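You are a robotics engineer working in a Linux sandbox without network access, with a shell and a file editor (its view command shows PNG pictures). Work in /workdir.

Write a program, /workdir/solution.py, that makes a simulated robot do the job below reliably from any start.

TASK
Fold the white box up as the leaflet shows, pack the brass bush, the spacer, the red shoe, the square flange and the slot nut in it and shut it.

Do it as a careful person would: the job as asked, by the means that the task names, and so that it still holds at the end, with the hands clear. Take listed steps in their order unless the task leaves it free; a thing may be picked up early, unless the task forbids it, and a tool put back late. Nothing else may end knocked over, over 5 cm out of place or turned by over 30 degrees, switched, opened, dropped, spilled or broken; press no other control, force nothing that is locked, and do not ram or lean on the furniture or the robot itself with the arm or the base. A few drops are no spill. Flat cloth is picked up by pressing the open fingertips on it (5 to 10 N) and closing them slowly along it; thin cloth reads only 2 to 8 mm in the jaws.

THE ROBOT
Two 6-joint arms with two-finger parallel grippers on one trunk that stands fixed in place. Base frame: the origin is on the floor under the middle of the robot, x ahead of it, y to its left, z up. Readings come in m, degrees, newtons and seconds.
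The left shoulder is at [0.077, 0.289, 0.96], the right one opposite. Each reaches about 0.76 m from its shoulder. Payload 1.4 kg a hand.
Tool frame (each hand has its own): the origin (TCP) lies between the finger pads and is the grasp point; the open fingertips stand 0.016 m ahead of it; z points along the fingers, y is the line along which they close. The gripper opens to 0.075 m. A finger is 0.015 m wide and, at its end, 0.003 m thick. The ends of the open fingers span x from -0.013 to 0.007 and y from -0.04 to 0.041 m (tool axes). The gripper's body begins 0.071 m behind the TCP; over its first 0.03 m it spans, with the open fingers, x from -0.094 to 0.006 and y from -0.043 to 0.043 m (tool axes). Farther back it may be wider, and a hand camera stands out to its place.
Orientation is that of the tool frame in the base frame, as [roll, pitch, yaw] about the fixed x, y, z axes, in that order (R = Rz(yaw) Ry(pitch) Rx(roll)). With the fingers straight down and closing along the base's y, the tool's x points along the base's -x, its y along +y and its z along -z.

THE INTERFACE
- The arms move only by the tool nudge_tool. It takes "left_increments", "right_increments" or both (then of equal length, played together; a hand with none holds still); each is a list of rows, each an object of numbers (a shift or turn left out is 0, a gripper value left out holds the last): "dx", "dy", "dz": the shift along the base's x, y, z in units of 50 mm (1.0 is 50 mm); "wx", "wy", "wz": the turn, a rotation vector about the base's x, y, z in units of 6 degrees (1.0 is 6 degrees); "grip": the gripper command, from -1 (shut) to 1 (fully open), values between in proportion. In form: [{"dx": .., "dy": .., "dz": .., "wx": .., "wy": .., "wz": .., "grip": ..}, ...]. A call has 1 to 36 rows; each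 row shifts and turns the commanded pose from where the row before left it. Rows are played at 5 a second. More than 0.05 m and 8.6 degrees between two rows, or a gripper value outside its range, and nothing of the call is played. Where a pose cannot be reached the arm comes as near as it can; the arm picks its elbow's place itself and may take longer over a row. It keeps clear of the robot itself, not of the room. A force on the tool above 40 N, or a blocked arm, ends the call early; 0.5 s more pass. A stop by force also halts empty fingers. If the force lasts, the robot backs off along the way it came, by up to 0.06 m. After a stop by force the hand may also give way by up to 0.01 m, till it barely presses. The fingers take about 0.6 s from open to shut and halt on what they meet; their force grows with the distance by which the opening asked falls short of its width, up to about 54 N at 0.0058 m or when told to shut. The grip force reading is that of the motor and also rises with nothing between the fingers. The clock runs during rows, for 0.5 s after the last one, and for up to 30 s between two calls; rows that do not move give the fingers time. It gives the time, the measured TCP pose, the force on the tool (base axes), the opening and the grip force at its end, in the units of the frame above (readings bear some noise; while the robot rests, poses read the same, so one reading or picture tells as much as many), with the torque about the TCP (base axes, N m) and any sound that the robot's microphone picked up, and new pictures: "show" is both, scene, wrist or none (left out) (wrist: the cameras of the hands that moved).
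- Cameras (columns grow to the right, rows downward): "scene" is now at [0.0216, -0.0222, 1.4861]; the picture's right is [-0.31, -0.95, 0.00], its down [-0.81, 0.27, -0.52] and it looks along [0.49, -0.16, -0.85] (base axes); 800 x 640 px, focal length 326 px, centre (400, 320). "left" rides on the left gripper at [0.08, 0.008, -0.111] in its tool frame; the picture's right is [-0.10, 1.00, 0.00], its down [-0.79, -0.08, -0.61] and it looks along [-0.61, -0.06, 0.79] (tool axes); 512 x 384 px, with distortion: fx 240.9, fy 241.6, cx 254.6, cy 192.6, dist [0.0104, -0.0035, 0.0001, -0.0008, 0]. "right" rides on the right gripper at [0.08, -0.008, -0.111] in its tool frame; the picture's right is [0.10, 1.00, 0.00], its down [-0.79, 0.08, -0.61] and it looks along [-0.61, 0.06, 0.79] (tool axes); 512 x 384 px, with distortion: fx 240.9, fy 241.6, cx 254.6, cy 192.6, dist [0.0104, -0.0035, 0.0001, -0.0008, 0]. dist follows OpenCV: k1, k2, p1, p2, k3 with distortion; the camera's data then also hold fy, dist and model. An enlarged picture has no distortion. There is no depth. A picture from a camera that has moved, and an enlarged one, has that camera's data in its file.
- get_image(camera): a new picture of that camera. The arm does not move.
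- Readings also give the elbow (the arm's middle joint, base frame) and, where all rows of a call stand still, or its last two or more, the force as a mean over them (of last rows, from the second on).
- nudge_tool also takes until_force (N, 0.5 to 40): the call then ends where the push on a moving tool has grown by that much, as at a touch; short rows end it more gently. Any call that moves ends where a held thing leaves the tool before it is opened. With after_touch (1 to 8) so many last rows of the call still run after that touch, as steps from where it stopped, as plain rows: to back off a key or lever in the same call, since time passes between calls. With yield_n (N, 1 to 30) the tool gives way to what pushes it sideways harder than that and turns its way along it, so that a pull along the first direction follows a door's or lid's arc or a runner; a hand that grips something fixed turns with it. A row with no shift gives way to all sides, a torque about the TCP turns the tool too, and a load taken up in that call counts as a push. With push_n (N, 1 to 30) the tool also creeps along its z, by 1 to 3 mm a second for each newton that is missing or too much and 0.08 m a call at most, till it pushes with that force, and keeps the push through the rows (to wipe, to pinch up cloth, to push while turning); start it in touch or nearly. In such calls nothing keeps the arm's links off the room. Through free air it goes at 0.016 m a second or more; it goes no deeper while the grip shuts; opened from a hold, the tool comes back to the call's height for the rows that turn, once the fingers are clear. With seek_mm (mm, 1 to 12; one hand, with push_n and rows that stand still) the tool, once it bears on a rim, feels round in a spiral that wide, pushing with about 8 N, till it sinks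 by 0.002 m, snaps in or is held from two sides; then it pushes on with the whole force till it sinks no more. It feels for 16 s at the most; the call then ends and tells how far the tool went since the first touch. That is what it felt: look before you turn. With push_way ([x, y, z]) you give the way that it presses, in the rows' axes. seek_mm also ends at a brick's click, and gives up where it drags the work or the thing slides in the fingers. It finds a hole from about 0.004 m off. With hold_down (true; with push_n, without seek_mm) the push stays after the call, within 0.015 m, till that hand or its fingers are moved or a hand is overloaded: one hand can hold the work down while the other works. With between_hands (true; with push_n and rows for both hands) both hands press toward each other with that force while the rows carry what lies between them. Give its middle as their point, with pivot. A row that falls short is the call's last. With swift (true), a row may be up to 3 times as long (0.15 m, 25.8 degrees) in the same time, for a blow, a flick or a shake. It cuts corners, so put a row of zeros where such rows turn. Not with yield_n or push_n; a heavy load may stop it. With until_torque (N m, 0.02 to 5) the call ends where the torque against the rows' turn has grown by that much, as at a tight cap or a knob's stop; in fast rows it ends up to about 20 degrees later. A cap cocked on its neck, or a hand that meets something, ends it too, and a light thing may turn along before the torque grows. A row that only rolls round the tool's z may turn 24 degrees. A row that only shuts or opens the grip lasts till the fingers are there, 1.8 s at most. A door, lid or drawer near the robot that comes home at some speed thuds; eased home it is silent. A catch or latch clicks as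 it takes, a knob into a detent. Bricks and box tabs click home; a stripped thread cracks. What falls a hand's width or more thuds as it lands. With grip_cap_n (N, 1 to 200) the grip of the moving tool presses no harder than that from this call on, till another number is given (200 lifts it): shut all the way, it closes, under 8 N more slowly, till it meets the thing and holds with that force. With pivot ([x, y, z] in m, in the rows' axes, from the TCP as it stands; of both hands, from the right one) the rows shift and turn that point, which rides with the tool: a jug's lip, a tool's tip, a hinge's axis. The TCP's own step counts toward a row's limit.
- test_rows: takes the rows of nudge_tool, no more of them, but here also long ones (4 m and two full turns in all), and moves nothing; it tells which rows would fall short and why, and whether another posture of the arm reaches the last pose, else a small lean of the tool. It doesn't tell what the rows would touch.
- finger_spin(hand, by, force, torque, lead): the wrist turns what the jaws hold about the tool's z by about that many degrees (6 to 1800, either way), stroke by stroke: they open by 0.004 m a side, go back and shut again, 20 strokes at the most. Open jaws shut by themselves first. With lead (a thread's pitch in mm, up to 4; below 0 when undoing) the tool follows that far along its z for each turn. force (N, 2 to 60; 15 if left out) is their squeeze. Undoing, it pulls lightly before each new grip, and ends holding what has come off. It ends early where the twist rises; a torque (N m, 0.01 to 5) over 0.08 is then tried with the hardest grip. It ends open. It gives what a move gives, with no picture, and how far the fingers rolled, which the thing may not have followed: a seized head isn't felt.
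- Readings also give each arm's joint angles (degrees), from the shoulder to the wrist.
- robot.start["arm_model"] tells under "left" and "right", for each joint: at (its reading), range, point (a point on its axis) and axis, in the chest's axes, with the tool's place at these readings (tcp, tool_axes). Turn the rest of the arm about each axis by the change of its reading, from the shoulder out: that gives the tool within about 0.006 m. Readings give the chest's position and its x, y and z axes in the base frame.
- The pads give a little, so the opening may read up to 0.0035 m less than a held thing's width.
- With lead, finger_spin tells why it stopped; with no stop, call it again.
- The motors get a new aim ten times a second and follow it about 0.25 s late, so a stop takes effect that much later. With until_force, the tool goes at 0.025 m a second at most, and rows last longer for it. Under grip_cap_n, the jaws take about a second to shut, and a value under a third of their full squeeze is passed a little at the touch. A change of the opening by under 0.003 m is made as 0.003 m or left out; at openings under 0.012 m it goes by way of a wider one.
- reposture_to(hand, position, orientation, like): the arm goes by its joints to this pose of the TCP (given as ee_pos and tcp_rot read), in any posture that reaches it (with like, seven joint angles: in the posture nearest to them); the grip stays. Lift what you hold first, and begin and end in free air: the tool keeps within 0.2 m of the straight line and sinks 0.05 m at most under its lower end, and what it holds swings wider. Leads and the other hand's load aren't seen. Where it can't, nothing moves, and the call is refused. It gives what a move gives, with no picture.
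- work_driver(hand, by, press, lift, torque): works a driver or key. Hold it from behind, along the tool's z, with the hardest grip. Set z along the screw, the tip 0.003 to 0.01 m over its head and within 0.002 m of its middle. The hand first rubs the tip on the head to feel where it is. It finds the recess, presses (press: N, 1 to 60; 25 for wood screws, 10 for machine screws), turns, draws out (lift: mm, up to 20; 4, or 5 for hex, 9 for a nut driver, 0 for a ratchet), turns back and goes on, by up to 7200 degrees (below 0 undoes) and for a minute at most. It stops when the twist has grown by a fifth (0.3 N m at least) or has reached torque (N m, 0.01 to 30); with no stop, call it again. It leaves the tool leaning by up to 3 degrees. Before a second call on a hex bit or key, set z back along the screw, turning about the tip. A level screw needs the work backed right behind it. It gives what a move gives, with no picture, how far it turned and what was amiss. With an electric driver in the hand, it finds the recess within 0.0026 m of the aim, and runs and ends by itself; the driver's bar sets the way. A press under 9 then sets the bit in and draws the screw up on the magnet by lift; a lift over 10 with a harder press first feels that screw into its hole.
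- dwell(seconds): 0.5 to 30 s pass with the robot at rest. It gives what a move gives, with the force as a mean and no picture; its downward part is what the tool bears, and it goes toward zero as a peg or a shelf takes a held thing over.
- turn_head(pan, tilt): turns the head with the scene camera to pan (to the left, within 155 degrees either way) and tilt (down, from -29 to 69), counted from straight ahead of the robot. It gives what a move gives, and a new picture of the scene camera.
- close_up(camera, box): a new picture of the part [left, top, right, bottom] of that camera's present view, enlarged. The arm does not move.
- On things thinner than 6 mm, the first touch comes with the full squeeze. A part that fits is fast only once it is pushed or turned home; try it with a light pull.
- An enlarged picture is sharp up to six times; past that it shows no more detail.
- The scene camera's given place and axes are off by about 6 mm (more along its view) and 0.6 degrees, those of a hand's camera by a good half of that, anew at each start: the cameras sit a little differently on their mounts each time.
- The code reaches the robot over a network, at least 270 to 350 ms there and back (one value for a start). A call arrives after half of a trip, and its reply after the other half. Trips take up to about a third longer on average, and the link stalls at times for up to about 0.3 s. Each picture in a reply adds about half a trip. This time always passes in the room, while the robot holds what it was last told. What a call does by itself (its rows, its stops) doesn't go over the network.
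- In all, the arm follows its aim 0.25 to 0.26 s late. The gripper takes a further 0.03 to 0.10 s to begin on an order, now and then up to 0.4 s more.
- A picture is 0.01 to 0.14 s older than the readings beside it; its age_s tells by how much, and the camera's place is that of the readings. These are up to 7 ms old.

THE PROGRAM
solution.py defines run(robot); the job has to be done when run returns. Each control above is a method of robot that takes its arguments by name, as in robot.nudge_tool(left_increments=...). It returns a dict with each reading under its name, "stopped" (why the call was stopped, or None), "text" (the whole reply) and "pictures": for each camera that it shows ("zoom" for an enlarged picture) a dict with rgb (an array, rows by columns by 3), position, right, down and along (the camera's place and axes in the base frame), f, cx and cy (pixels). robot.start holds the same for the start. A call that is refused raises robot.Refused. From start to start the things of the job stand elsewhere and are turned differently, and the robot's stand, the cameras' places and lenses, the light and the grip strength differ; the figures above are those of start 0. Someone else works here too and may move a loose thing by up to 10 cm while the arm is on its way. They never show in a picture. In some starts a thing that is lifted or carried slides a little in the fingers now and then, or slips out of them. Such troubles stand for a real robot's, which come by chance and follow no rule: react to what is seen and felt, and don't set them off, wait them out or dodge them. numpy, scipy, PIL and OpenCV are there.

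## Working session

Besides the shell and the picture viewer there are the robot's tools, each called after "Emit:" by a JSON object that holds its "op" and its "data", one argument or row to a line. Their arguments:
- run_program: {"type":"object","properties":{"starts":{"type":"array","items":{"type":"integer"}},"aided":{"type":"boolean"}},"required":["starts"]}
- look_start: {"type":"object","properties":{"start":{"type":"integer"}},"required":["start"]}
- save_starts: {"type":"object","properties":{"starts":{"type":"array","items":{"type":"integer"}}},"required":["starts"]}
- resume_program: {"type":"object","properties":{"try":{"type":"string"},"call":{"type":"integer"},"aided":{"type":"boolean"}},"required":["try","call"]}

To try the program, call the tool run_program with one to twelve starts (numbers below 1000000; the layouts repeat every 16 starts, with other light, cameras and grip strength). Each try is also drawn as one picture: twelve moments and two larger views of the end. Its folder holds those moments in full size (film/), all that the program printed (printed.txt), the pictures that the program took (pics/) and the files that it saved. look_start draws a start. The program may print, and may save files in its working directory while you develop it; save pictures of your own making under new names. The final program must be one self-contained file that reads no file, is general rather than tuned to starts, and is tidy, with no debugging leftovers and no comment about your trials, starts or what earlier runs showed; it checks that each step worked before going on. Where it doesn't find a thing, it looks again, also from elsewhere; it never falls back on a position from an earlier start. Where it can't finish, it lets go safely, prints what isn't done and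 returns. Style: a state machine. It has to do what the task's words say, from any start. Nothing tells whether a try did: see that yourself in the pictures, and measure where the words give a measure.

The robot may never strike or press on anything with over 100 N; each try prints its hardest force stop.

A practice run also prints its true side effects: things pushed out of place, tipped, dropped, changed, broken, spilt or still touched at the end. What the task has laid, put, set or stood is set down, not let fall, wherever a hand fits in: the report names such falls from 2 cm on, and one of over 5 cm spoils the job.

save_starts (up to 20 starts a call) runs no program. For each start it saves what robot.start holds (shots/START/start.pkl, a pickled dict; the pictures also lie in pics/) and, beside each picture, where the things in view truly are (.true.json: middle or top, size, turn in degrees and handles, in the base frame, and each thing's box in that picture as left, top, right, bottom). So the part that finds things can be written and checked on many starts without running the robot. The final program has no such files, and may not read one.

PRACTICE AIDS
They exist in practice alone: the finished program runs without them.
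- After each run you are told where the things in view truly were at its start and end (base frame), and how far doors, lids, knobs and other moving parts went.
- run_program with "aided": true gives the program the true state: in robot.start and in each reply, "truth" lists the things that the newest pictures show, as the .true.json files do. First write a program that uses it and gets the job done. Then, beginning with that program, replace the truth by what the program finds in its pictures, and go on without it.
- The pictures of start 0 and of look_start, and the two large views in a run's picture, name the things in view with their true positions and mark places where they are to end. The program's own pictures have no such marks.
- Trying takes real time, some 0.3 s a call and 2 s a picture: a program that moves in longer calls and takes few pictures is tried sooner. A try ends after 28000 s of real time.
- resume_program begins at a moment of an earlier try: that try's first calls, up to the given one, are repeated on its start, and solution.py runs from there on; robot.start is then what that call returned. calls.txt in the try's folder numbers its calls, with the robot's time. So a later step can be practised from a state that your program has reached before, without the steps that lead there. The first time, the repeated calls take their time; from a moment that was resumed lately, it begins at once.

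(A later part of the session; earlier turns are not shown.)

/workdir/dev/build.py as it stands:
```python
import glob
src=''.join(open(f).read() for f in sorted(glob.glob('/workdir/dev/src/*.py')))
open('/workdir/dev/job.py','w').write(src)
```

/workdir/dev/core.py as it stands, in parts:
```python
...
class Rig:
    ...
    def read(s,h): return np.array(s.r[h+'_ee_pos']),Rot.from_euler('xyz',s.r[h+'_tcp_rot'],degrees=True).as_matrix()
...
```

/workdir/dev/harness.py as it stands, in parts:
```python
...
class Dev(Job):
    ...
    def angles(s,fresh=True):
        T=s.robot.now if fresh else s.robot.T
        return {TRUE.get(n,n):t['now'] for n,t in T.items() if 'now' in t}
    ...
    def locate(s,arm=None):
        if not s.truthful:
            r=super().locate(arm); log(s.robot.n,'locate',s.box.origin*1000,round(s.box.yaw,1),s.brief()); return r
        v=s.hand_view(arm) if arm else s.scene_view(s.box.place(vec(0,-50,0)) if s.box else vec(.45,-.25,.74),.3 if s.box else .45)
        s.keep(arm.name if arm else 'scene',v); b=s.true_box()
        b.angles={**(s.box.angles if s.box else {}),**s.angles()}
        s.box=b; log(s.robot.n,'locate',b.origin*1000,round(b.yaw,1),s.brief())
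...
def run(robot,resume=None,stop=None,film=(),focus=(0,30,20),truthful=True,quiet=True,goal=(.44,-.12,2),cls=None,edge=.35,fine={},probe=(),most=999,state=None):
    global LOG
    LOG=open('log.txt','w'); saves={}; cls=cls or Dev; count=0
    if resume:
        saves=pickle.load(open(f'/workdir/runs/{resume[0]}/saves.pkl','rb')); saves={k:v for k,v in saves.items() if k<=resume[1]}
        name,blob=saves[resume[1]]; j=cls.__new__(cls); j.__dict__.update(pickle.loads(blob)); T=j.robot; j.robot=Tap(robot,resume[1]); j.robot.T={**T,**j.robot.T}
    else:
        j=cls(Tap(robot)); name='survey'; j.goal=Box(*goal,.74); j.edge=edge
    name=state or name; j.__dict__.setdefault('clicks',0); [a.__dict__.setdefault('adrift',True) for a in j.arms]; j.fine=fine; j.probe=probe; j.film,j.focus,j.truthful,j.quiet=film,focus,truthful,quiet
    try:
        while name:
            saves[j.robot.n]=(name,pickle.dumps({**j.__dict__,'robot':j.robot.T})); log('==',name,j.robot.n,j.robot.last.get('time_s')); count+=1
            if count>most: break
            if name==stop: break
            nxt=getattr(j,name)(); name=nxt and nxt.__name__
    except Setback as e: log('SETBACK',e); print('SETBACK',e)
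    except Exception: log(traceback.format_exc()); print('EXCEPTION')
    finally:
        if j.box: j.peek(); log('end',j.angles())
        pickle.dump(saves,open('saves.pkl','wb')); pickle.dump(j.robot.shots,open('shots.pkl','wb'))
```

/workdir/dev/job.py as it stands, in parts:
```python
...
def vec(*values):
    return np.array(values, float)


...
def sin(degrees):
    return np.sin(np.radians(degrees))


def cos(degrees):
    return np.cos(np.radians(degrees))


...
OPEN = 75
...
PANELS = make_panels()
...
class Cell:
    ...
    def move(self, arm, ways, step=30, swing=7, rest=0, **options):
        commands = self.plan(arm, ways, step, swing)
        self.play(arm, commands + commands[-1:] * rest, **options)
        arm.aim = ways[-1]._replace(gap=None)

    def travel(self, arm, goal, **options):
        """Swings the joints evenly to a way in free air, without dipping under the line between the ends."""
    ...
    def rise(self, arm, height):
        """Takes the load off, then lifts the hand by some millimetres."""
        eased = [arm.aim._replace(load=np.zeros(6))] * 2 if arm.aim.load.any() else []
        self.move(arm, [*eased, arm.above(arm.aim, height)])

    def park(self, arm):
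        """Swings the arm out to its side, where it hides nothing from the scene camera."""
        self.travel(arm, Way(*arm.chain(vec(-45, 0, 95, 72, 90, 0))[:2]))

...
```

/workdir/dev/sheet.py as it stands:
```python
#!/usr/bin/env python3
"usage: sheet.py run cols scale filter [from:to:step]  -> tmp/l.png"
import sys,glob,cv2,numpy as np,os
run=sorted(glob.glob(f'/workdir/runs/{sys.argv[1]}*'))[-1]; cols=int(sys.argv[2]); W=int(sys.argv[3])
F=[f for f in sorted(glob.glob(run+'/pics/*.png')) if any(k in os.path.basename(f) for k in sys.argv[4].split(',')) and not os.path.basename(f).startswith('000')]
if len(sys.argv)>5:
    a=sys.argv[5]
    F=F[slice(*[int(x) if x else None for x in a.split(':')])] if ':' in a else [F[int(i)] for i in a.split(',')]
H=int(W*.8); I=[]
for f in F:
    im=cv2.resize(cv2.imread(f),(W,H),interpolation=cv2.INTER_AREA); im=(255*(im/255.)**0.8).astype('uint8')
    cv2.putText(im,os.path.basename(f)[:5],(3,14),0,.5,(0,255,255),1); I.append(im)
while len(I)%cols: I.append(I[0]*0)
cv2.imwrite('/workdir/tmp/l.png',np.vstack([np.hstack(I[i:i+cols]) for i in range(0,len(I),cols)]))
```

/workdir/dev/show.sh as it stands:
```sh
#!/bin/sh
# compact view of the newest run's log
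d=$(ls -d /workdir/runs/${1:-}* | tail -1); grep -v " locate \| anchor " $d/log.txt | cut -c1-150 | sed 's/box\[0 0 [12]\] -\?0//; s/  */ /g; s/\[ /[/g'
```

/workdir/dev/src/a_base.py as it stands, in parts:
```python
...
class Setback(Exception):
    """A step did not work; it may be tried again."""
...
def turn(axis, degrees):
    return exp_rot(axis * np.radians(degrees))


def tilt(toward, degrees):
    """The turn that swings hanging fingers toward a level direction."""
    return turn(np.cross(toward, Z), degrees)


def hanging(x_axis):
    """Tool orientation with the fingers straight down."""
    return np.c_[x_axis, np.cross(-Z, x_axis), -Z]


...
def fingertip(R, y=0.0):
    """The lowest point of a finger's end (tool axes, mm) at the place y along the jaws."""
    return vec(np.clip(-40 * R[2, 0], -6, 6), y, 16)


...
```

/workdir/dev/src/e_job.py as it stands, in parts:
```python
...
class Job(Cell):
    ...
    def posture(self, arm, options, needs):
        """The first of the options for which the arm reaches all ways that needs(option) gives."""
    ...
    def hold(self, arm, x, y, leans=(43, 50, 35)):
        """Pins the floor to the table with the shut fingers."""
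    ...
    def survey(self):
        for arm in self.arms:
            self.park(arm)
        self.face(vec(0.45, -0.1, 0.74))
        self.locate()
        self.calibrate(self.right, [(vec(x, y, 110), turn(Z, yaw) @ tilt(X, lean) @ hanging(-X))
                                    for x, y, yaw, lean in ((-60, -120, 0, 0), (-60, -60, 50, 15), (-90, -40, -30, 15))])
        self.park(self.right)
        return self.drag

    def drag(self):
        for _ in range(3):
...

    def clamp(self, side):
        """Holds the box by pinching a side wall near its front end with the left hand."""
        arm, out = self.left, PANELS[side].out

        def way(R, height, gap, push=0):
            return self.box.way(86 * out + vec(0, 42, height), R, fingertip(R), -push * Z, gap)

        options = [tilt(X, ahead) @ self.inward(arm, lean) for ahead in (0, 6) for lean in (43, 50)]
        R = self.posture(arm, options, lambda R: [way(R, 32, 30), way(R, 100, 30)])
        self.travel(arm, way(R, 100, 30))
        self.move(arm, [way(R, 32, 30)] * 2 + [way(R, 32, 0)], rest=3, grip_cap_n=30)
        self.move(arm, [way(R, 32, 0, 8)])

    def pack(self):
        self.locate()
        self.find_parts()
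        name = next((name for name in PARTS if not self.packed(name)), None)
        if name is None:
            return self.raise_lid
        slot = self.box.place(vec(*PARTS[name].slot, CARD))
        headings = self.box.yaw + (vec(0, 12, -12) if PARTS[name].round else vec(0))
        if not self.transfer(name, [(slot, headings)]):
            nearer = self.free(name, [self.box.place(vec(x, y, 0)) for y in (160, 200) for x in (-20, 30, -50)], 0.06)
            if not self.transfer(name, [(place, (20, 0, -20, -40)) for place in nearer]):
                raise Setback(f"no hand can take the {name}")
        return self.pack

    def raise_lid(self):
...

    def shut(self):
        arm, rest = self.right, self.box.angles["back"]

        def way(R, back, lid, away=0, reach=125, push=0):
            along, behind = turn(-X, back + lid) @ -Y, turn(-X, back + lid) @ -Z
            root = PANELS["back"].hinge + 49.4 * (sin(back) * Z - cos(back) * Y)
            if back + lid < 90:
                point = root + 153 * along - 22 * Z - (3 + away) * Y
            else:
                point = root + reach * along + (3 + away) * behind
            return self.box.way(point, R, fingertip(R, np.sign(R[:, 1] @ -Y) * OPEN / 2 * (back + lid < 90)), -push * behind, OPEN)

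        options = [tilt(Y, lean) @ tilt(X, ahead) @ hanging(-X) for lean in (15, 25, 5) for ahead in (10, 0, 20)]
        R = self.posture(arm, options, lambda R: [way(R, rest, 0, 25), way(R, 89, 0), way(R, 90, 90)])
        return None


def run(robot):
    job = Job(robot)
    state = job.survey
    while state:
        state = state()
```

```bash
cd /workdir; python3 - <<'E'
p='dev/src/e_job.py'; s=open(p).read()
a=s.index('    def shut(self):'); b=s.index('def run(robot)')
s=s[:a]+'''    def shut(self):
        arm, rest = self.right, self.box.angles["back"] + self.box.angles["lid"]

        def way(R, back, lid, away=0, push=0, height=0):
            along, behind = turn(-X, back + lid) @ -Y, turn(-X, back + lid) @ -Z
            edge = PANELS["back"].hinge + 49.4 * (sin(back) * Z - cos(back) * Y) + 153 * along + 2 * behind
            point = edge - 35 * turn(-X, max(back + lid, 75)) @ -Y - away * Y + height * Z
            return self.box.way(point, R, fingertip(R, -OPEN / 2), -push * behind, OPEN)

        options = [tilt(Y, 15) @ tilt(X, ahead) @ hanging(-X) for ahead in (10, 0, 20, 30)]
        R = self.posture(arm, options, lambda R: [way(R, rest, 0, 20), way(R, 89, 0), way(R, 90, 90)])
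        self.travel(arm, way(R, rest, 0, 35, height=70))
        self.move(arm, [way(R, rest, 0, 18)] + [way(R, back, 0) for back in np.arange(rest, 90, 7)], step=15)
        self.move(arm, [way(R, 90, lid, push=1) for lid in range(0, 26, 5)], step=15, rest=1)
        self.rise(self.left, 20)
        self.move(self.left, [self.left.aim._replace(p=self.left.aim.p + self.box.R @ vec(0, 0.09, 0.09))])
        self.park(self.left)
        self.move(arm, [way(R, np.interp(lid, (30, 60, 85), (80, 82, 85)), lid, push=1) for lid in range(40, 95, 5)], step=15, rest=1)
        self.move(arm, [way(R, 90, 90, push=8)], rest=2)
        self.rise(arm, 60)
        self.park(arm)
        self.locate()
        return None


'''+s[b:]
open(p,'w').write(s)
E
cat > solution.py <<'E'
import sys; sys.path.insert(0,'/workdir/dev')
import harness
def run(robot): harness.run(robot,resume=('066_start12',337),focus=(0,-20,60),fine={'shut':4},film=('shut',))
E
```

```text
(no output)
```

Emit:
{"op": "resume_program", "data": {
  "try": "066_start12",
  "call": 337,
  "aided": true
}}

```text
start 12: the program ran to its end; ended at 771 s after 25 calls; force stops 1, the hardest at 45 N; side effects: none; picture: runs/067_start12/film.png
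truly, at the start (base frame, m): white box middle [0.477, -0.137, 0.741], turned 165.0 degrees; brass bush middle [0.665, 0.299, 0.75], turned 50.0 degrees; white box inside top [0.476, -0.139, 0.743], turned 165.0 degrees; spacer middle [0.622, 0.19, 0.748], turned -124.0 degrees; red shoe middle [0.548, 0.212, 0.749], turned 56.0 degrees; square flange middle [0.462, 0.211, 0.748], turned -67.0 degrees; slot nut middle [0.403, 0.3, 0.75], turned 87.0 degrees; white box right side middle [0.369, -0.108, 0.741], turned to -0.0 degrees (shut 90.0, open 0.0); white box right front ear middle [0.397, -0.004, 0.741], turned to -0.0 degrees (shut 90.0, open 0.0); white box right back ear middle [0.342, -0.21, 0.741], turned to 0.0 degrees (shut 90.0, open 0.0); white box front wall middle [0.504, -0.034, 0.741], turned to -0.0 degrees (shut 90.0, open 0.0); white box back wall middle [0.449, -0.24, 0.741], turned to -0.0 degrees (shut 90.0, open 0.0); white box wall top middle [0.512, -0.007, 0.741], turned to -0.0 degrees (shut 90.0, open 0.0); white box inner wall middle [0.519, 0.019, 0.741], turned to -0.0 degrees (shut 90.0, open 0.0); white box right lid wing middle [0.325, -0.314, 0.741], turned to 0.0 degrees (shut 90.0, open 0.0); black collet nut middle [0.439, 0.459, 0.752], turned 0.0 degrees
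truly, at the end (base frame, m): white box middle [0.439, 0.017, 0.741], turned -175.0 degrees; brass bush middle [0.401, -0.016, 0.753], turned 47.0 degrees; white box inside top [0.439, 0.016, 0.743], turned -175.0 degrees; spacer middle [0.485, -0.008, 0.751], turned -108.0 degrees; red shoe middle [0.395, 0.047, 0.752], turned 5.0 degrees; square flange middle [0.476, 0.051, 0.751], turned 4.0 degrees; slot nut middle [0.436, -0.016, 0.753], turned 5.0 degrees; white box wall top middle [0.432, 0.096, 0.791], turned to 85.6 degrees (shut 90.0, open 0.0); white box lid flap middle [0.456, -0.194, 0.898], turned to 85.9 degrees (shut 90.0, open 0.0); white box inner wall middle [0.432, 0.092, 0.767], turned to 93.5 degrees (shut 90.0, open 0.0); white box right lid wing middle [0.373, -0.15, 0.843], turned to 97.4 degrees (shut 90.0, open 0.0); white box lid middle [0.453, -0.155, 0.828], turned to 7.9 degrees (shut 90.0, open 0.0); white box right side middle [0.352, 0.01, 0.766], turned to 89.0 degrees (shut 90.0, open 0.0); white box left side middle [0.525, 0.025, 0.766], turned to 89.0 degrees (shut 90.0, open 0.0); white box left lid wing middle [0.532, -0.137, 0.843], turned to 94.9 degrees (shut 90.0, open 0.0); white box right back ear middle [0.386, -0.067, 0.766], turned to 85.8 degrees (shut 90.0, open 0.0)
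truly, parts that move: white box right side turns from 90 (shut) to 0 (open) degrees: -0 at the start, -0 to 89 on the way, 89 at the end; white box right front ear turns from 90 (shut) to 0 (open) degrees: -0 at the start, -0 to 89.6 on the way, 89.6 at the end; white box right back ear turns from 90 (shut) to 0 (open) degrees: 0 at the start, 0 to 85.8 on the way, 85.8 at the end; white box front wall turns from 90 (shut) to 0 (open) degrees: -0 at the start, -0 to 89.4 on the way, 89.4 at the end; white box back wall turns from 90 (shut) to 0 (open) degrees: -0 at the start, -0.1 to 85.3 on the way, 84.7 at the end; white box wall top turns from 90 (shut) to 0 (open) degrees: -0 at the start, -0 to 85.6 on the way, 85.6 at the end; white box inner wall turns from 90 (shut) to 0 (open) degrees: -0 at the start, -0 to 93.7 on the way, 93.5 at the end; white box right lid wing turns from 90 (shut) to 0 (open) degrees: 0 at the start, 0 to 97.5 on the way, 97.4 at the end
SETBACK a move was stopped (stopped in row 3 (left hand): the force on the tool passed its limit at 45 N (the readings are from after the stop) (hand on the other arm); the commanded pose is now the measured one)
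```

```bash
cd /workdir; dev/show.sh; tail -1 runs/067*/log.txt; python3 dev/sheet.py 067 4 400 zoom -12:
```

```text
== shut 337 740.2
339 shut:1162 r [-2 -274 78] [-2 -201 97] g75.2 F [0 1 -2] 
341 shut:1162 r [0 -247 70] [0 -174 89] g75.2 F [0 0 3] 
343 shut:1162 r [0 -217 110] [0 -144 129] g75.2 F [0 0 0] lid=11 
345 shut:1162 r [1 -178 140] [0 -105 160] g75.2 F [0 0 0] lid=15 
347 shut:1162 r [1 -133 161] [0 -61 180] g75.2 F [0 1 0] lid=17 
349 shut:1162 r [1 -104 169] [0 -31 187] g75.2 F [0 2 -3] lid=21 
351 shut:1163 r [-1 -63 169] [-1 9 189] g75.2 F [0 2 -2] 
353 shut:1163 r [-1 -33 161] [-1 40 181] g75.2 F [0 2 -3] lid=24 
356 shut:1165 l [-9 92 71] g0.0 F [-1 9 22] box[-3 101 1] 3 tuck=61 lid=14 back=85 APART 3
358 shut:1165 l [-8 110 85] g0.0 F [-2 10 27] box[-4 120 1] 4 tuck=45 APART 0
361 play:570 r [11 -8 169] [9 62 196] g75.2 F [-1 -4 -6] box[6 130 1] 9 tuck=86 lid=8 STOP:row 3 (left hand): the force on the tool passed i
SETBACK a move was stopped (stopped in row 3 (left hand): the force on the tool passed its limit at 45 N (the readings are from after the stop) (hand 
end {'top': 85.6, 'tuck': 85.9, 'inner': 93.5, 'near wing': 97.4, 'lid': 7.9, 'near': 89.0, 'far': 89.0, 'far front ear': 89.6, 'far wing': 94.9}
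end {'top': 85.6, 'tuck': 85.9, 'inner': 93.5, 'near wing': 97.4, 'lid': 7.9, 'near': 89.0, 'far': 89.0, 'far front ear': 89.6, 'far wing': 94.9}
```

View /workdir/tmp/l.png

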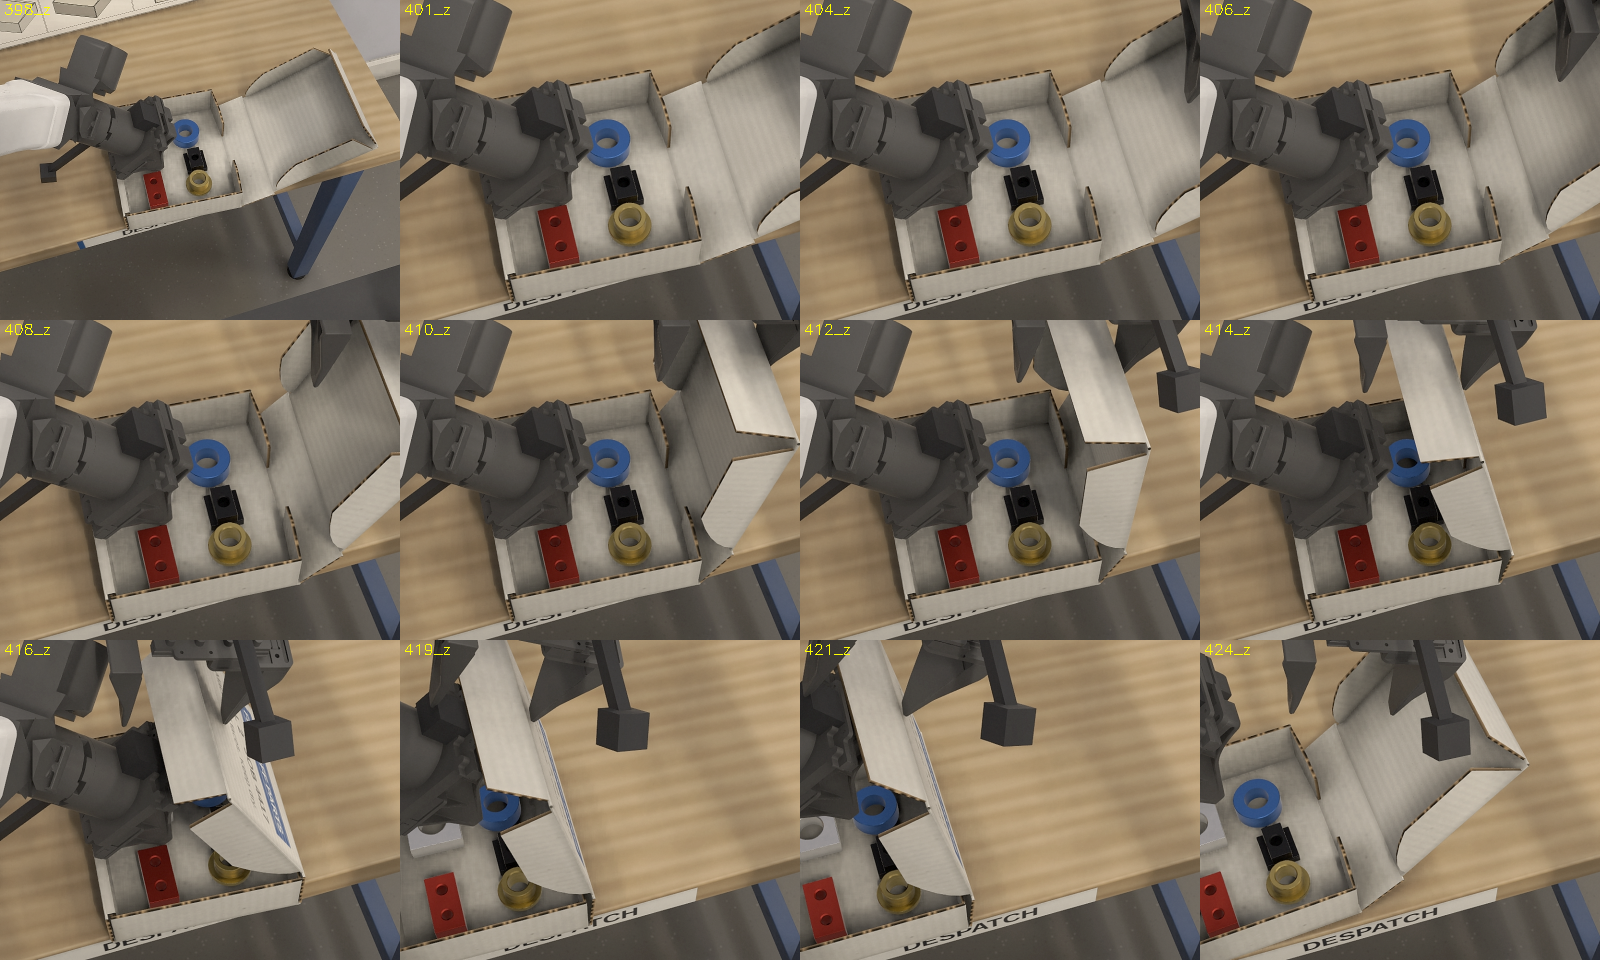

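```bash
cd /workdir; python3 - <<'E'
p='dev/src/e_job.py'; s=open(p).read()
s=s.replace('''        self.park(self.right)
        self.locate()
        self.hold(self.left, 0, 17, (43, 38))
''','''        self.park(self.left)
        self.locate()
''')
s=s.replace('''        self.rise(self.left, 20)
        self.move(self.left, [self.left.aim._replace(p=self.left.aim.p + self.box.R @ vec(0, 0.09, 0.09))])
        self.park(self.left)
''','')
s=s.replace("for lid in range(40, 95, 5)]","for lid in range(30, 95, 5)]")
open(p,'w').write(s)
E
cat > solution.py <<'E'
import sys; sys.path.insert(0,'/workdir/dev')
import harness
def run(robot): harness.run(robot,resume=('066_start12',323),focus=(0,-20,60),fine={'shut':4},film=('shut',))
E
```

```text
(no output)
```

Emit:
{"op": "resume_program", "data": {
  "try": "066_start12",
  "call": 323,
  "aided": true
}}

```text
start 12: the program ran to its end; ended at 743 s after 14 calls; force stops 1, the hardest at 40 N; side effects: none; picture: runs/068_start12/film.png
truly, at the start (base frame, m): white box middle [0.477, -0.137, 0.741], turned 165.0 degrees; brass bush middle [0.665, 0.299, 0.75], turned 50.0 degrees; white box inside top [0.476, -0.139, 0.743], turned 165.0 degrees; spacer middle [0.622, 0.19, 0.748], turned -124.0 degrees; red shoe middle [0.548, 0.212, 0.749], turned 56.0 degrees; square flange middle [0.462, 0.211, 0.748], turned -67.0 degrees; slot nut middle [0.403, 0.3, 0.75], turned 87.0 degrees; white box right side middle [0.369, -0.108, 0.741], turned to -0.0 degrees (shut 90.0, open 0.0); white box right front ear middle [0.397, -0.004, 0.741], turned to -0.0 degrees (shut 90.0, open 0.0); white box right back ear middle [0.342, -0.21, 0.741], turned to 0.0 degrees (shut 90.0, open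 0.0); white box front wall middle [0.504, -0.034, 0.741], turned to -0.0 degrees (shut 90.0, open 0.0); white box back wall middle [0.449, -0.24, 0.741], turned to -0.0 degrees (shut 90.0, open 0.0); white box wall top middle [0.512, -0.007, 0.741], turned to -0.0 degrees (shut 90.0, open 0.0); white box inner wall middle [0.519, 0.019, 0.741], turned to -0.0 degrees (shut 90.0, open 0.0); white box right lid wing middle [0.325, -0.314, 0.741], turned to 0.0 degrees (shut 90.0, open 0.0); black collet nut middle [0.439, 0.459, 0.752], turned 0.0 degrees
truly, at the end (base frame, m): white box middle [0.43, -0.088, 0.741], turned 174.0 degrees; brass bush middle [0.387, -0.113, 0.753], turned 36.0 degrees; white box inside top [0.43, -0.09, 0.743], turned 174.0 degrees; spacer middle [0.471, -0.119, 0.751], turned -118.0 degrees; red shoe middle [0.391, -0.05, 0.752], turned -5.0 degrees; square flange middle [0.472, -0.059, 0.751], turned -6.0 degrees; slot nut middle [0.421, -0.12, 0.753], turned -5.0 degrees; white box lid flap middle [0.402, -0.367, 0.761], turned to 98.8 degrees (shut 90.0, open 0.0); white box lid middle [0.409, -0.295, 0.742], turned to -0.2 degrees (shut 90.0, open 0.0); white box left lid wing middle [0.489, -0.306, 0.76], turned to 94.6 degrees (shut 90.0, open 0.0); white box right lid wing middle [0.33, -0.29, 0.76], turned to 97.5 degrees (shut 90.0, open 0.0); white box back wall middle [0.419, -0.194, 0.742], turned to 0.2 degrees (shut 90.0, open 0.0); white box left back ear middle [0.481, -0.175, 0.766], turned to 84.7 degrees (shut 90.0, open 0.0); white box right back ear middle [0.362, -0.162, 0.766], turned to 85.4 degrees (shut 90.0, open 0.0); white box left side middle [0.516, -0.097, 0.766], turned to 89.0 degrees (shut 90.0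, open 0.0); white box right side middle [0.343, -0.08, 0.766], turned to 89.0 degrees (shut 90.0, open 0.0)
truly, parts that move: white box right side turns from 90 (shut) to 0 (open) degrees: -0 at the start, -0 to 89 on the way, 89 at the end; white box right front ear turns from 90 (shut) to 0 (open) degrees: -0 at the start, -0 to -0 on the way, -0 at the end; white box right back ear turns from 90 (shut) to 0 (open) degrees: 0 at the start, 0 to 85.5 on the way, 85.4 at the end; white box front wall turns from 90 (shut) to 0 (open) degrees: -0 at the start, -0 to -0 on the way, -0 at the end; white box back wall turns from 90 (shut) to 0 (open) degrees: -0 at the start, -0.1 to 10.2 on the way, 0.2 at the end; white box wall top turns from 90 (shut) to 0 (open) degrees: -0 at the start, -0 to 85.4 on the way, 85.4 at the end; white box inner wall turns from 90 (shut) to 0 (open) degrees: -0 at the start, -0 to 93.7 on the way, 93.7 at the end; white box right lid wing turns from 90 (shut) to 0 (open) degrees: 0 at the start, 0 to 97.5 on the way, 97.5 at the end
SETBACK a move was stopped (stopped in row 4 (right hand): the force on the tool passed its limit at 40 N (the readings are from after the stop); the commanded pose is now the measured one)
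```

```bash
cd /workdir; dev/show.sh; tail -1 runs/068*/log.txt; python3 dev/sheet.py 068 4 400 zoom -12:
```

```text
== raise_lid 323 702.9
327 raise_lid:1141 r [81 -237 16] g2.8 F [0 0 -2] fW=95 
328 raise_lid:1142 r [78 -134 138] g3.2 F [0 1 0] box[-6 62 27] 1 tilt18 fW=93 lid=4 back=10 
329 raise_lid:1143 r [64 -198 92] [93 -198 95] g29.6 F [1 -1 -4] box[4 23 1] -3 fW=95 lid=-0 tuck=99 back=0 
== shut 332 735.7
335 play:570 l [-220 552 262] [-248 575 262] g35.6 F [0 0 -2] STOP:row 4 (right hand): the force on the tool passed its limit 
335 shut:1161 r [0 -301 -1] [0 -229 18] g74.8 F [0 0 0] 
SETBACK a move was stopped (stopped in row 4 (right hand): the force on the tool passed its limit at 40 N (the readings are from after the stop); the 
end {'tuck': 98.8, 'lid': -0.2, 'far wing': 94.6, 'near wing': 97.5, 'back': 0.2, 'far back ear': 84.7, 'near back ear': 85.4, 'far': 89.0, 'near': 89
end {'tuck': 98.8, 'lid': -0.2, 'far wing': 94.6, 'near wing': 97.5, 'back': 0.2, 'far back ear': 84.7, 'near back ear': 85.4, 'far': 89.0, 'near': 89.0}
```

View /workdir/tmp/l.png

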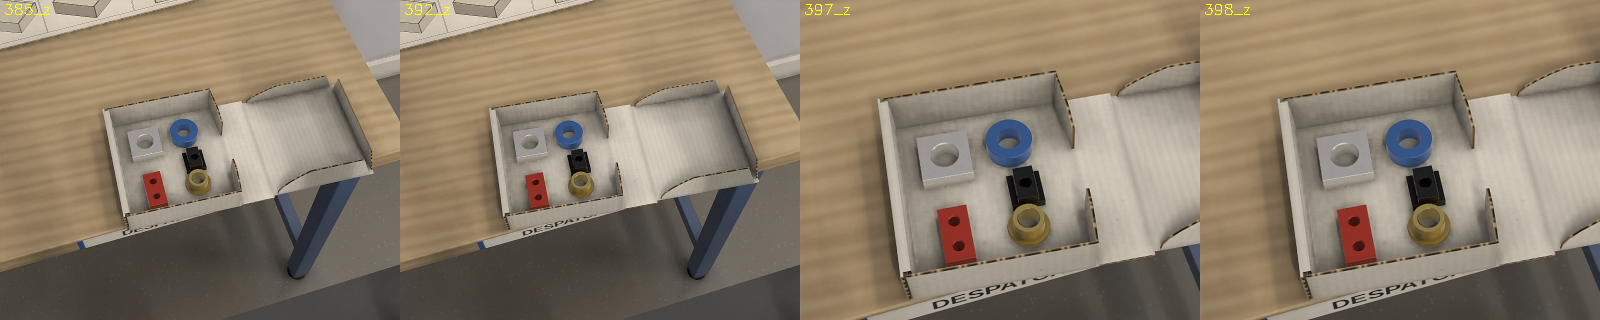

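```bash
cd /workdir; python3 - <<'E'
p='dev/src/e_job.py'; s=open(p).read()
a=s.index('    def clamp(self, side):'); b=s.index('    def pack(self):')
s=s[:a]+'''    def clamp(self):
        """Holds the box by pinching the front wall with the left hand, one finger standing on the floor."""
        arm = self.left

        def way(R, height, gap, push=0):
            return self.box.way(vec(0, 78, height), R, fingertip(R), -push * Z, gap)

        options = [tilt(X, lean) @ hanging(-X) for lean in (18, 26, 34)]
        R = self.posture(arm, options, lambda R: [way(R, 0, 0), way(R, 90, 0)])
        self.travel(arm, way(R, 90, 36))
        self.move(arm, [way(R, 35, 36), way(R, 30, 24), way(R, 10, 24), way(R, 8, 0)], rest=4, grip_cap_n=10)
        if not 6 < arm.gap < 14:
            raise Setback("the front wall is not in the jaws")
        self.move(arm, [way(R, CARD - 1, 0, 3), way(R, CARD - 1, 0, 16)])

    def unclamp(self):
        arm = self.left
        self.move(arm, [arm.aim._replace(gap=24, load=np.zeros(6))], rest=3, grip_cap_n=200)
        self.move(arm, [Way(arm.aim.p + self.box.R @ step / 1000, arm.aim.R) for step in (vec(0, 2, 58), vec(0, 110, 85))])

'''+s[b:]
s=s.replace('''        self.park(self.left)
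        self.locate()
        arm, hinge''','''        self.park(self.right)
        self.locate()
        self.clamp()
        arm, hinge''')
a=s.index('    def shut(self):'); b=s.index('def run(robot)')
s=s[:a]+'''    def shut(self):
        arm, rest = self.right, self.box.angles["back"] + self.box.angles["lid"]

        def way(R, back, lid, away=0, push=0, height=0):
            along, behind = turn(-X, back + lid) @ -Y, turn(-X, back + lid) @ -Z
            edge = PANELS["back"].hinge + 49.4 * (sin(back) * Z - cos(back) * Y) + 153 * along + 2 * behind
            point = edge - 35 * turn(-X, max(back + lid, 73)) @ -Y - away * Y + height * Z
            point[2] = max(point[2], 8)
            return self.box.way(point, R, fingertip(R, 3), -push * behind, 0)

        options = [tilt(Y, lean) @ tilt(X, ahead) @ hanging(-X) for lean in (34, 26) for ahead in (10, 0, 20, 30)]
        R = self.posture(arm, options, lambda R: [way(R, rest, 0, 20), way(R, 89, 0), way(R, 90, 90)])
        self.travel(arm, way(R, rest, 0, 35, height=70))
        self.move(arm, [way(R, rest, 0, 25)] + [way(R, back, 0) for back in np.arange(rest, 90, 7)], step=15)
        self.move(arm, [way(R, 90, lid, push=1) for lid in range(0, 26, 5)], step=15, rest=1)
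        self.unclamp()
        self.move(arm, [way(R, np.interp(lid, (30, 60, 85), (84, 83, 85)), lid, push=1) for lid in range(35, 95, 5)], step=15, rest=1)
        self.move(arm, [way(R, 90, 90, push=8)], rest=2)
        self.rise(arm, 60)
        self.park(arm)
        self.locate()
        return None


'''+s[b:]
open(p,'w').write(s)
E
```

```text
(no output)
```

Emit:
{"op": "resume_program", "data": {
  "try": "066_start12",
  "call": 323,
  "aided": true
}}

```text
start 12: the program ran to its end; ended at 783 s after 47 calls; force stops 0; side effects: none; picture: runs/069_start12/film.png
truly, at the start (base frame, m): white box middle [0.477, -0.137, 0.741], turned 165.0 degrees; brass bush middle [0.665, 0.299, 0.75], turned 50.0 degrees; white box inside top [0.476, -0.139, 0.743], turned 165.0 degrees; spacer middle [0.622, 0.19, 0.748], turned -124.0 degrees; red shoe middle [0.548, 0.212, 0.749], turned 56.0 degrees; square flange middle [0.462, 0.211, 0.748], turned -67.0 degrees; slot nut middle [0.403, 0.3, 0.75], turned 87.0 degrees; white box right side middle [0.369, -0.108, 0.741], turned to -0.0 degrees (shut 90.0, open 0.0); white box right front ear middle [0.397, -0.004, 0.741], turned to -0.0 degrees (shut 90.0, open 0.0); white box right back ear middle [0.342, -0.21, 0.741], turned to 0.0 degrees (shut 90.0, open 0.0); white box front wall middle [0.504, -0.034, 0.741], turned to -0.0 degrees (shut 90.0, open 0.0); white box back wall middle [0.449, -0.24, 0.741], turned to -0.0 degrees (shut 90.0, open 0.0); white box wall top middle [0.512, -0.007, 0.741], turned to -0.0 degrees (shut 90.0, open 0.0); white box inner wall middle [0.519, 0.019, 0.741], turned to -0.0 degrees (shut 90.0, open 0.0); white box right lid wing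 middle [0.325, -0.314, 0.741], turned to 0.0 degrees (shut 90.0, open 0.0); black collet nut middle [0.439, 0.459, 0.752], turned 0.0 degrees
truly, at the end (base frame, m): white box middle [0.424, -0.11, 0.741], turned 176.0 degrees; brass bush middle [0.381, -0.136, 0.753], turned 38.0 degrees; white box inside top [0.423, -0.112, 0.743], turned 176.0 degrees; spacer middle [0.465, -0.141, 0.751], turned -117.0 degrees; red shoe middle [0.385, -0.073, 0.752], turned -3.0 degrees; square flange middle [0.465, -0.08, 0.751], turned -4.0 degrees; slot nut middle [0.416, -0.141, 0.753], turned -4.0 degrees; white box wall top middle [0.429, -0.032, 0.791], turned to 88.6 degrees (shut 90.0, open 0.0); white box front wall middle [0.429, -0.028, 0.766], turned to 89.4 degrees (shut 90.0, open 0.0); white box inner wall middle [0.429, -0.035, 0.767], turned to 90.6 degrees (shut 90.0, open 0.0); white box right front ear middle [0.372, -0.028, 0.766], turned to 89.6 degrees (shut 90.0, open 0.0); white box right side middle [0.337, -0.104, 0.766], turned to 89.5 degrees (shut 90.0, open 0.0); white box left side middle [0.51, -0.116, 0.766], turned to 89.5 degrees (shut 90.0, open 0.0); white box lid flap middle [0.42, -0.165, 0.92], turned to 98.9 degrees (shut 90.0, open 0.0); white box right lid wing middle [0.339, -0.178, 0.852], turned to 97.4 degrees (shut 90.0, open 0.0); white box left lid wing middle [0.499, -0.189, 0.852], turned to 94.4 degrees (shut 90.0, open 0.0)
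truly, parts that move: white box right side turns from 90 (shut) to 0 (open) degrees: -0 at the start, -0 to 89.5 on the way, 89.5 at the end; white box right front ear turns from 90 (shut) to 0 (open) degrees: -0 at the start, -0 to 90 on the way, 89.6 at the end; white box right back ear turns from 90 (shut) to 0 (open) degrees: 0 at the start, 0 to 85.8 on the way, 85.8 at the end; white box front wall turns from 90 (shut) to 0 (open) degrees: -0 at the start, -0 to 90.5 on the way, 89.4 at the end; white box back wall turns from 90 (shut) to 0 (open) degrees: -0 at the start, -0 to 90.5 on the way, 90.5 at the end; white box wall top turns from 90 (shut) to 0 (open) degrees: -0 at the start, -0 to 88.6 on the way, 88.6 at the end; white box inner wall turns from 90 (shut) to 0 (open) degrees: -0 at the start, -0 to 94 on the way, 90.6 at the end; white box right lid wing turns from 90 (shut) to 0 (open) degrees: 0 at the start, 0 to 97.5 on the way, 97.4 at the end
```

```bash
cd /workdir; dev/show.sh; tail -1 runs/069*/log.txt; python3 dev/sheet.py 069 4 400 zoom -12:
```

```text
== raise_lid 323 702.9
327 clamp:1111 l [0 72 9] [0 81 9] g9.2 F [0 0 -1] box[0 2 1] 0 top=86 
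328 clamp:1114 l [3 71 3] [3 81 3] g9.6 F [0 0 -18] box[0 2 1] 0 inner=92 top=88 
330 raise_lid:1149 r [82 -235 14] g2.8 F [0 0 0] box[0 2 1] 0 fW=95 
331 raise_lid:1150 r [80 -143 135] g3.2 F [-1 5 4] box[-1 2 5] -1 tilt2 front=90 fW=94 lid=-5 
332 raise_lid:1151 r [64 -199 93] [94 -200 96] g30.4 F [1 -1 -6] box[-2 1 1] -1 front=90 fW=94 lid=4 tuck=97 
== shut 335 737.2
337 shut:1170 r [1 -298 37] g0.0 F [0 2 -3] 
339 shut:1170 r [1 -266 32] g0.0 F [0 0 1] 
341 shut:1170 r [1 -245 76] g0.0 F [0 1 0] lid=7 
343 shut:1170 r [1 -214 113] g0.0 F [0 1 0] lid=10 
345 shut:1170 r [0 -172 143] g0.0 F [0 1 0] lid=13 
347 shut:1170 r [0 -129 161] g0.0 F [0 2 -1] lid=15 
349 shut:1170 r [-1 -100 165] g0.0 F [0 1 -1] 
351 shut:1171 r [0 -55 166] g0.0 F [0 3 -3] 
353 shut:1171 r [-1 -36 159] g0.0 F [0 2 -2] lid=23 
355 unclamp:1118 l [2 66 3] [1 90 4] g24.0 F [0 -1 -4] inner=91 
356 unclamp:1119 l [-1 175 87] [-2 199 87] g24.0 F [0 0 -1] back=90 
357 shut:1173 r [-1 -8 141] g0.0 F [0 2 -4] lid=39 
359 shut:1173 r [-1 18 107] g0.0 F [0 1 -4] lid=60 
361 shut:1173 r [-1 32 63] g0.0 F [0 -1 -1] lid=84 
363 shut:1173 r [-1 31 63] g0.0 F [0 -1 -1] 
365 shut:1174 r [-2 27 47] g0.0 F [0 2 -9] lid=92 tuck=99 
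end {'top': 88.6, 'front': 89.4, 'inner': 90.6, 'near front ear': 89.6, 'near': 89.5, 'far': 89.5, 'tuck': 98.9, 'near wing': 97.4, 'far wing': 94.4}
end {'top': 88.6, 'front': 89.4, 'inner': 90.6, 'near front ear': 89.6, 'near': 89.5, 'far': 89.5, 'tuck': 98.9, 'near wing': 97.4, 'far wing': 94.4}
```

View /workdir/tmp/l.png

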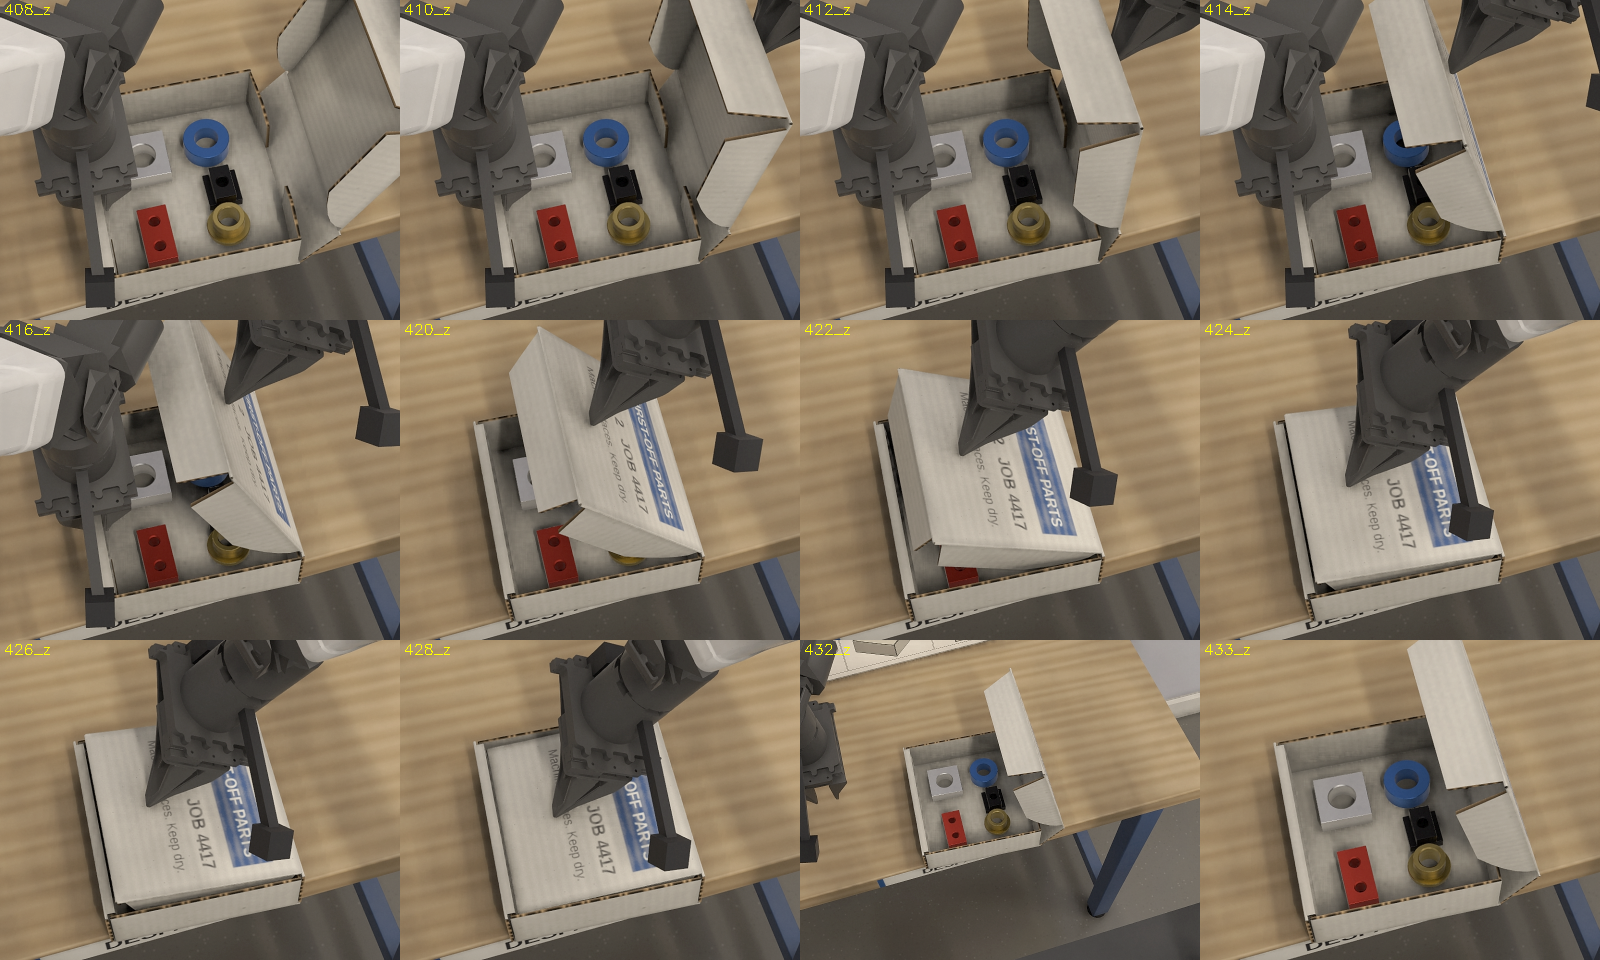

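```bash
cd /workdir
cat > solution.py <<'E'
import sys; sys.path.insert(0,'/workdir/dev')
import harness
from harness import *
class Ex(Dev):
    def unbend(s):
        s.park(s.right); s.locate(); s.clamp(); arm=s.right
        R=tilt(X,10)@hanging(-X)
        def way(angle,h=0): return s.box.way(PANELS['tuck'].hinge+28*(sin(angle)*Z-cos(angle)*Y)+3*Y+h*Z,R,fingertip(R,-3),(-4*Y if angle<90 else 0*Y),0)
        s.travel(arm,way(125,70)); s.move(arm,[way(125)]+[way(a) for a in range(100,35,-10)],step=10,rest=2)
        s.move(arm,[way(a) for a in (70,100,120)]); s.rise(arm,70)
        s.clamp=lambda:None
        return s.raise_lid()
    def __getstate__(s): return {k:v for k,v in s.__dict__.items() if k!='clamp'}
def run(robot):
    harness.run(robot,resume=('066_start12',323),state='unbend',cls=Ex,focus=(0,-20,60),fine={'shut':8,'unbend':6},film=('shut',))
E
sed -i "s/saves\[j.robot.n\]=(name,pickle.dumps({\*\*j.__dict__,'robot':j.robot.T}))/saves[j.robot.n]=(name,pickle.dumps({**{k:v for k,v in j.__dict__.items() if not callable(v)},'robot':j.robot.T}))/" dev/harness.py
python3 - <<'E'
p='dev/src/e_job.py'; s=open(p).read()
s=s.replace("np.interp(lid, (30, 60, 85), (84, 83, 85))","np.interp(lid, (30, 60, 85), (84, 80, 78))")
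s=s.replace("self.move(arm, [way(R, 90, 90, push=8)], rest=2)","self.move(arm, [way(R, 90, 90, push=5), way(R, 90, 90, -6, push=18)], rest=4)")
open(p,'w').write(s)
E
```

```text
(no output)
```

Emit:
{"op": "resume_program", "data": {
  "try": "066_start12",
  "call": 323,
  "aided": true
}}

```text
start 12: the program ran to its end; ended at 792 s after 43 calls; force stops 0; side effects: none; picture: runs/070_start12/film.png
truly, at the start (base frame, m): white box middle [0.477, -0.137, 0.741], turned 165.0 degrees; brass bush middle [0.665, 0.299, 0.75], turned 50.0 degrees; white box inside top [0.476, -0.139, 0.743], turned 165.0 degrees; spacer middle [0.622, 0.19, 0.748], turned -124.0 degrees; red shoe middle [0.548, 0.212, 0.749], turned 56.0 degrees; square flange middle [0.462, 0.211, 0.748], turned -67.0 degrees; slot nut middle [0.403, 0.3, 0.75], turned 87.0 degrees; white box right side middle [0.369, -0.108, 0.741], turned to -0.0 degrees (shut 90.0, open 0.0); white box right front ear middle [0.397, -0.004, 0.741], turned to -0.0 degrees (shut 90.0, open 0.0); white box right back ear middle [0.342, -0.21, 0.741], turned to 0.0 degrees (shut 90.0, open 0.0); white box front wall middle [0.504, -0.034, 0.741], turned to -0.0 degrees (shut 90.0, open 0.0); white box back wall middle [0.449, -0.24, 0.741], turned to -0.0 degrees (shut 90.0, open 0.0); white box wall top middle [0.512, -0.007, 0.741], turned to -0.0 degrees (shut 90.0, open 0.0); white box inner wall middle [0.519, 0.019, 0.741], turned to -0.0 degrees (shut 90.0, open 0.0); white box right lid wing middle [0.325, -0.314, 0.741], turned to 0.0 degrees (shut 90.0, open 0.0); black collet nut middle [0.439, 0.459, 0.752], turned 0.0 degrees
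truly, at the end (base frame, m): white box middle [0.424, -0.104, 0.741], turned 176.0 degrees; brass bush middle [0.382, -0.131, 0.753], turned 38.0 degrees; white box inside top [0.424, -0.106, 0.743], turned 176.0 degrees; spacer middle [0.466, -0.135, 0.751], turned -117.0 degrees; red shoe middle [0.385, -0.067, 0.752], turned -3.0 degrees; square flange middle [0.465, -0.074, 0.751], turned -4.0 degrees; slot nut middle [0.417, -0.136, 0.753], turned -4.0 degrees; white box wall top middle [0.429, -0.026, 0.79], turned to 91.7 degrees (shut 90.0, open 0.0); white box front wall middle [0.429, -0.022, 0.766], turned to 89.4 degrees (shut 90.0, open 0.0); white box inner wall middle [0.429, -0.029, 0.766], turned to 87.5 degrees (shut 90.0, open 0.0); white box right front ear middle [0.372, -0.022, 0.766], turned to 89.6 degrees (shut 90.0, open 0.0); white box left side middle [0.51, -0.11, 0.766], turned to 89.6 degrees (shut 90.0, open 0.0); white box right side middle [0.337, -0.098, 0.766], turned to 89.6 degrees (shut 90.0, open 0.0); white box left lid wing middle [0.498, -0.184, 0.852], turned to 97.7 degrees (shut 90.0, open 0.0); white box right lid wing middle [0.339, -0.173, 0.852], turned to 97.4 degrees (shut 90.0, open 0.0); white box lid flap middle [0.419, -0.177, 0.948], turned to -9.0 degrees (shut 90.0, open 0.0)
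truly, parts that move: white box right side turns from 90 (shut) to 0 (open) degrees: -0 at the start, -0 to 89.6 on the way, 89.6 at the end; white box right front ear turns from 90 (shut) to 0 (open) degrees: -0 at the start, -0 to 89.7 on the way, 89.6 at the end; white box right back ear turns from 90 (shut) to 0 (open) degrees: 0 at the start, 0 to 85.8 on the way, 85.8 at the end; white box front wall turns from 90 (shut) to 0 (open) degrees: -0 at the start, -0 to 90.1 on the way, 89.4 at the end; white box back wall turns from 90 (shut) to 0 (open) degrees: -0 at the start, -0 to 90.5 on the way, 90.5 at the end; white box wall top turns from 90 (shut) to 0 (open) degrees: -0 at the start, -0 to 91.7 on the way, 91.7 at the end; white box inner wall turns from 90 (shut) to 0 (open) degrees: -0 at the start, -0 to 94.2 on the way, 87.5 at the end; white box right lid wing turns from 90 (shut) to 0 (open) degrees: 0 at the start, 0 to 97.5 on the way, 97.4 at the end
```

```bash
cd /workdir; dev/show.sh; python3 dev/sheet.py 070 4 400 zoom -8:
```

```text
== unbend 323 702.9
327 clamp:1111 l [1 73 11] [1 82 11] g9.2 F [0 0 -4] box[0 2 1] 0 top=86 
328 clamp:1114 l [3 71 4] [3 81 4] g9.2 F [-1 0 -17] inner=92 top=89 
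330 unbend:9 r [1 -263 35] g0.0 F [0 0 -1] 
331 unbend:9 r [0 -299 28] g0.0 F [0 -1 1] tuck=57 
332 unbend:9 r [0 -310 21] g0.0 F [0 -1 -1] tuck=34 
333 unbend:10 r [0 -265 24] g0.0 F [0 0 2] tuck=65 
338 raise_lid:1149 r [81 -238 17] g2.8 F [0 0 -1] fW=96 
339 raise_lid:1150 r [81 -137 136] g3.2 F [-1 3 3] box[-1 0 3] -1 tilt1 fW=94 lid=2 tuck=66 
340 raise_lid:1151 r [64 -200 90] [94 -200 92] g30.4 F [0 -1 0] box[-2 0 1] -1 fW=95 lid=9 
== shut 343 752.8
345 shut:1170 r [1 -264 31] g0.0 F [0 -2 4] 
347 shut:1170 r [1 -210 114] g0.0 F [0 0 1] lid=17 
349 shut:1170 r [0 -127 160] g0.0 F [0 0 0] lid=26 
351 shut:1170 r [-1 -97 166] g0.0 F [0 1 -1] 
353 shut:1171 r [0 -48 157] g0.0 F [1 11 -9] lid=28 
355 unclamp:1118 l [1 66 3] [1 91 3] g24.4 F [0 0 -2] inner=90 tuck=72 lid=26 
356 unclamp:1119 l [2 174 85] [1 198 85] g24.4 F [0 0 1] back=88 
357 shut:1173 r [-1 9 114] g0.0 F [1 2 -4] lid=55 back=90 
359 shut:1173 r [-1 22 78] g0.0 F [0 1 -4] lid=76 
361 shut:1174 r [1 26 48] g0.0 F [1 8 -26] lid=94 tuck=-77 top=92 inner=88 fW=98 
end {'top': 91.7, 'front': 89.4, 'inner': 87.5, 'near front ear': 89.6, 'far': 89.6, 'near': 89.6, 'far wing': 97.7, 'near wing': 97.4, 'tuck': -9.0}
```

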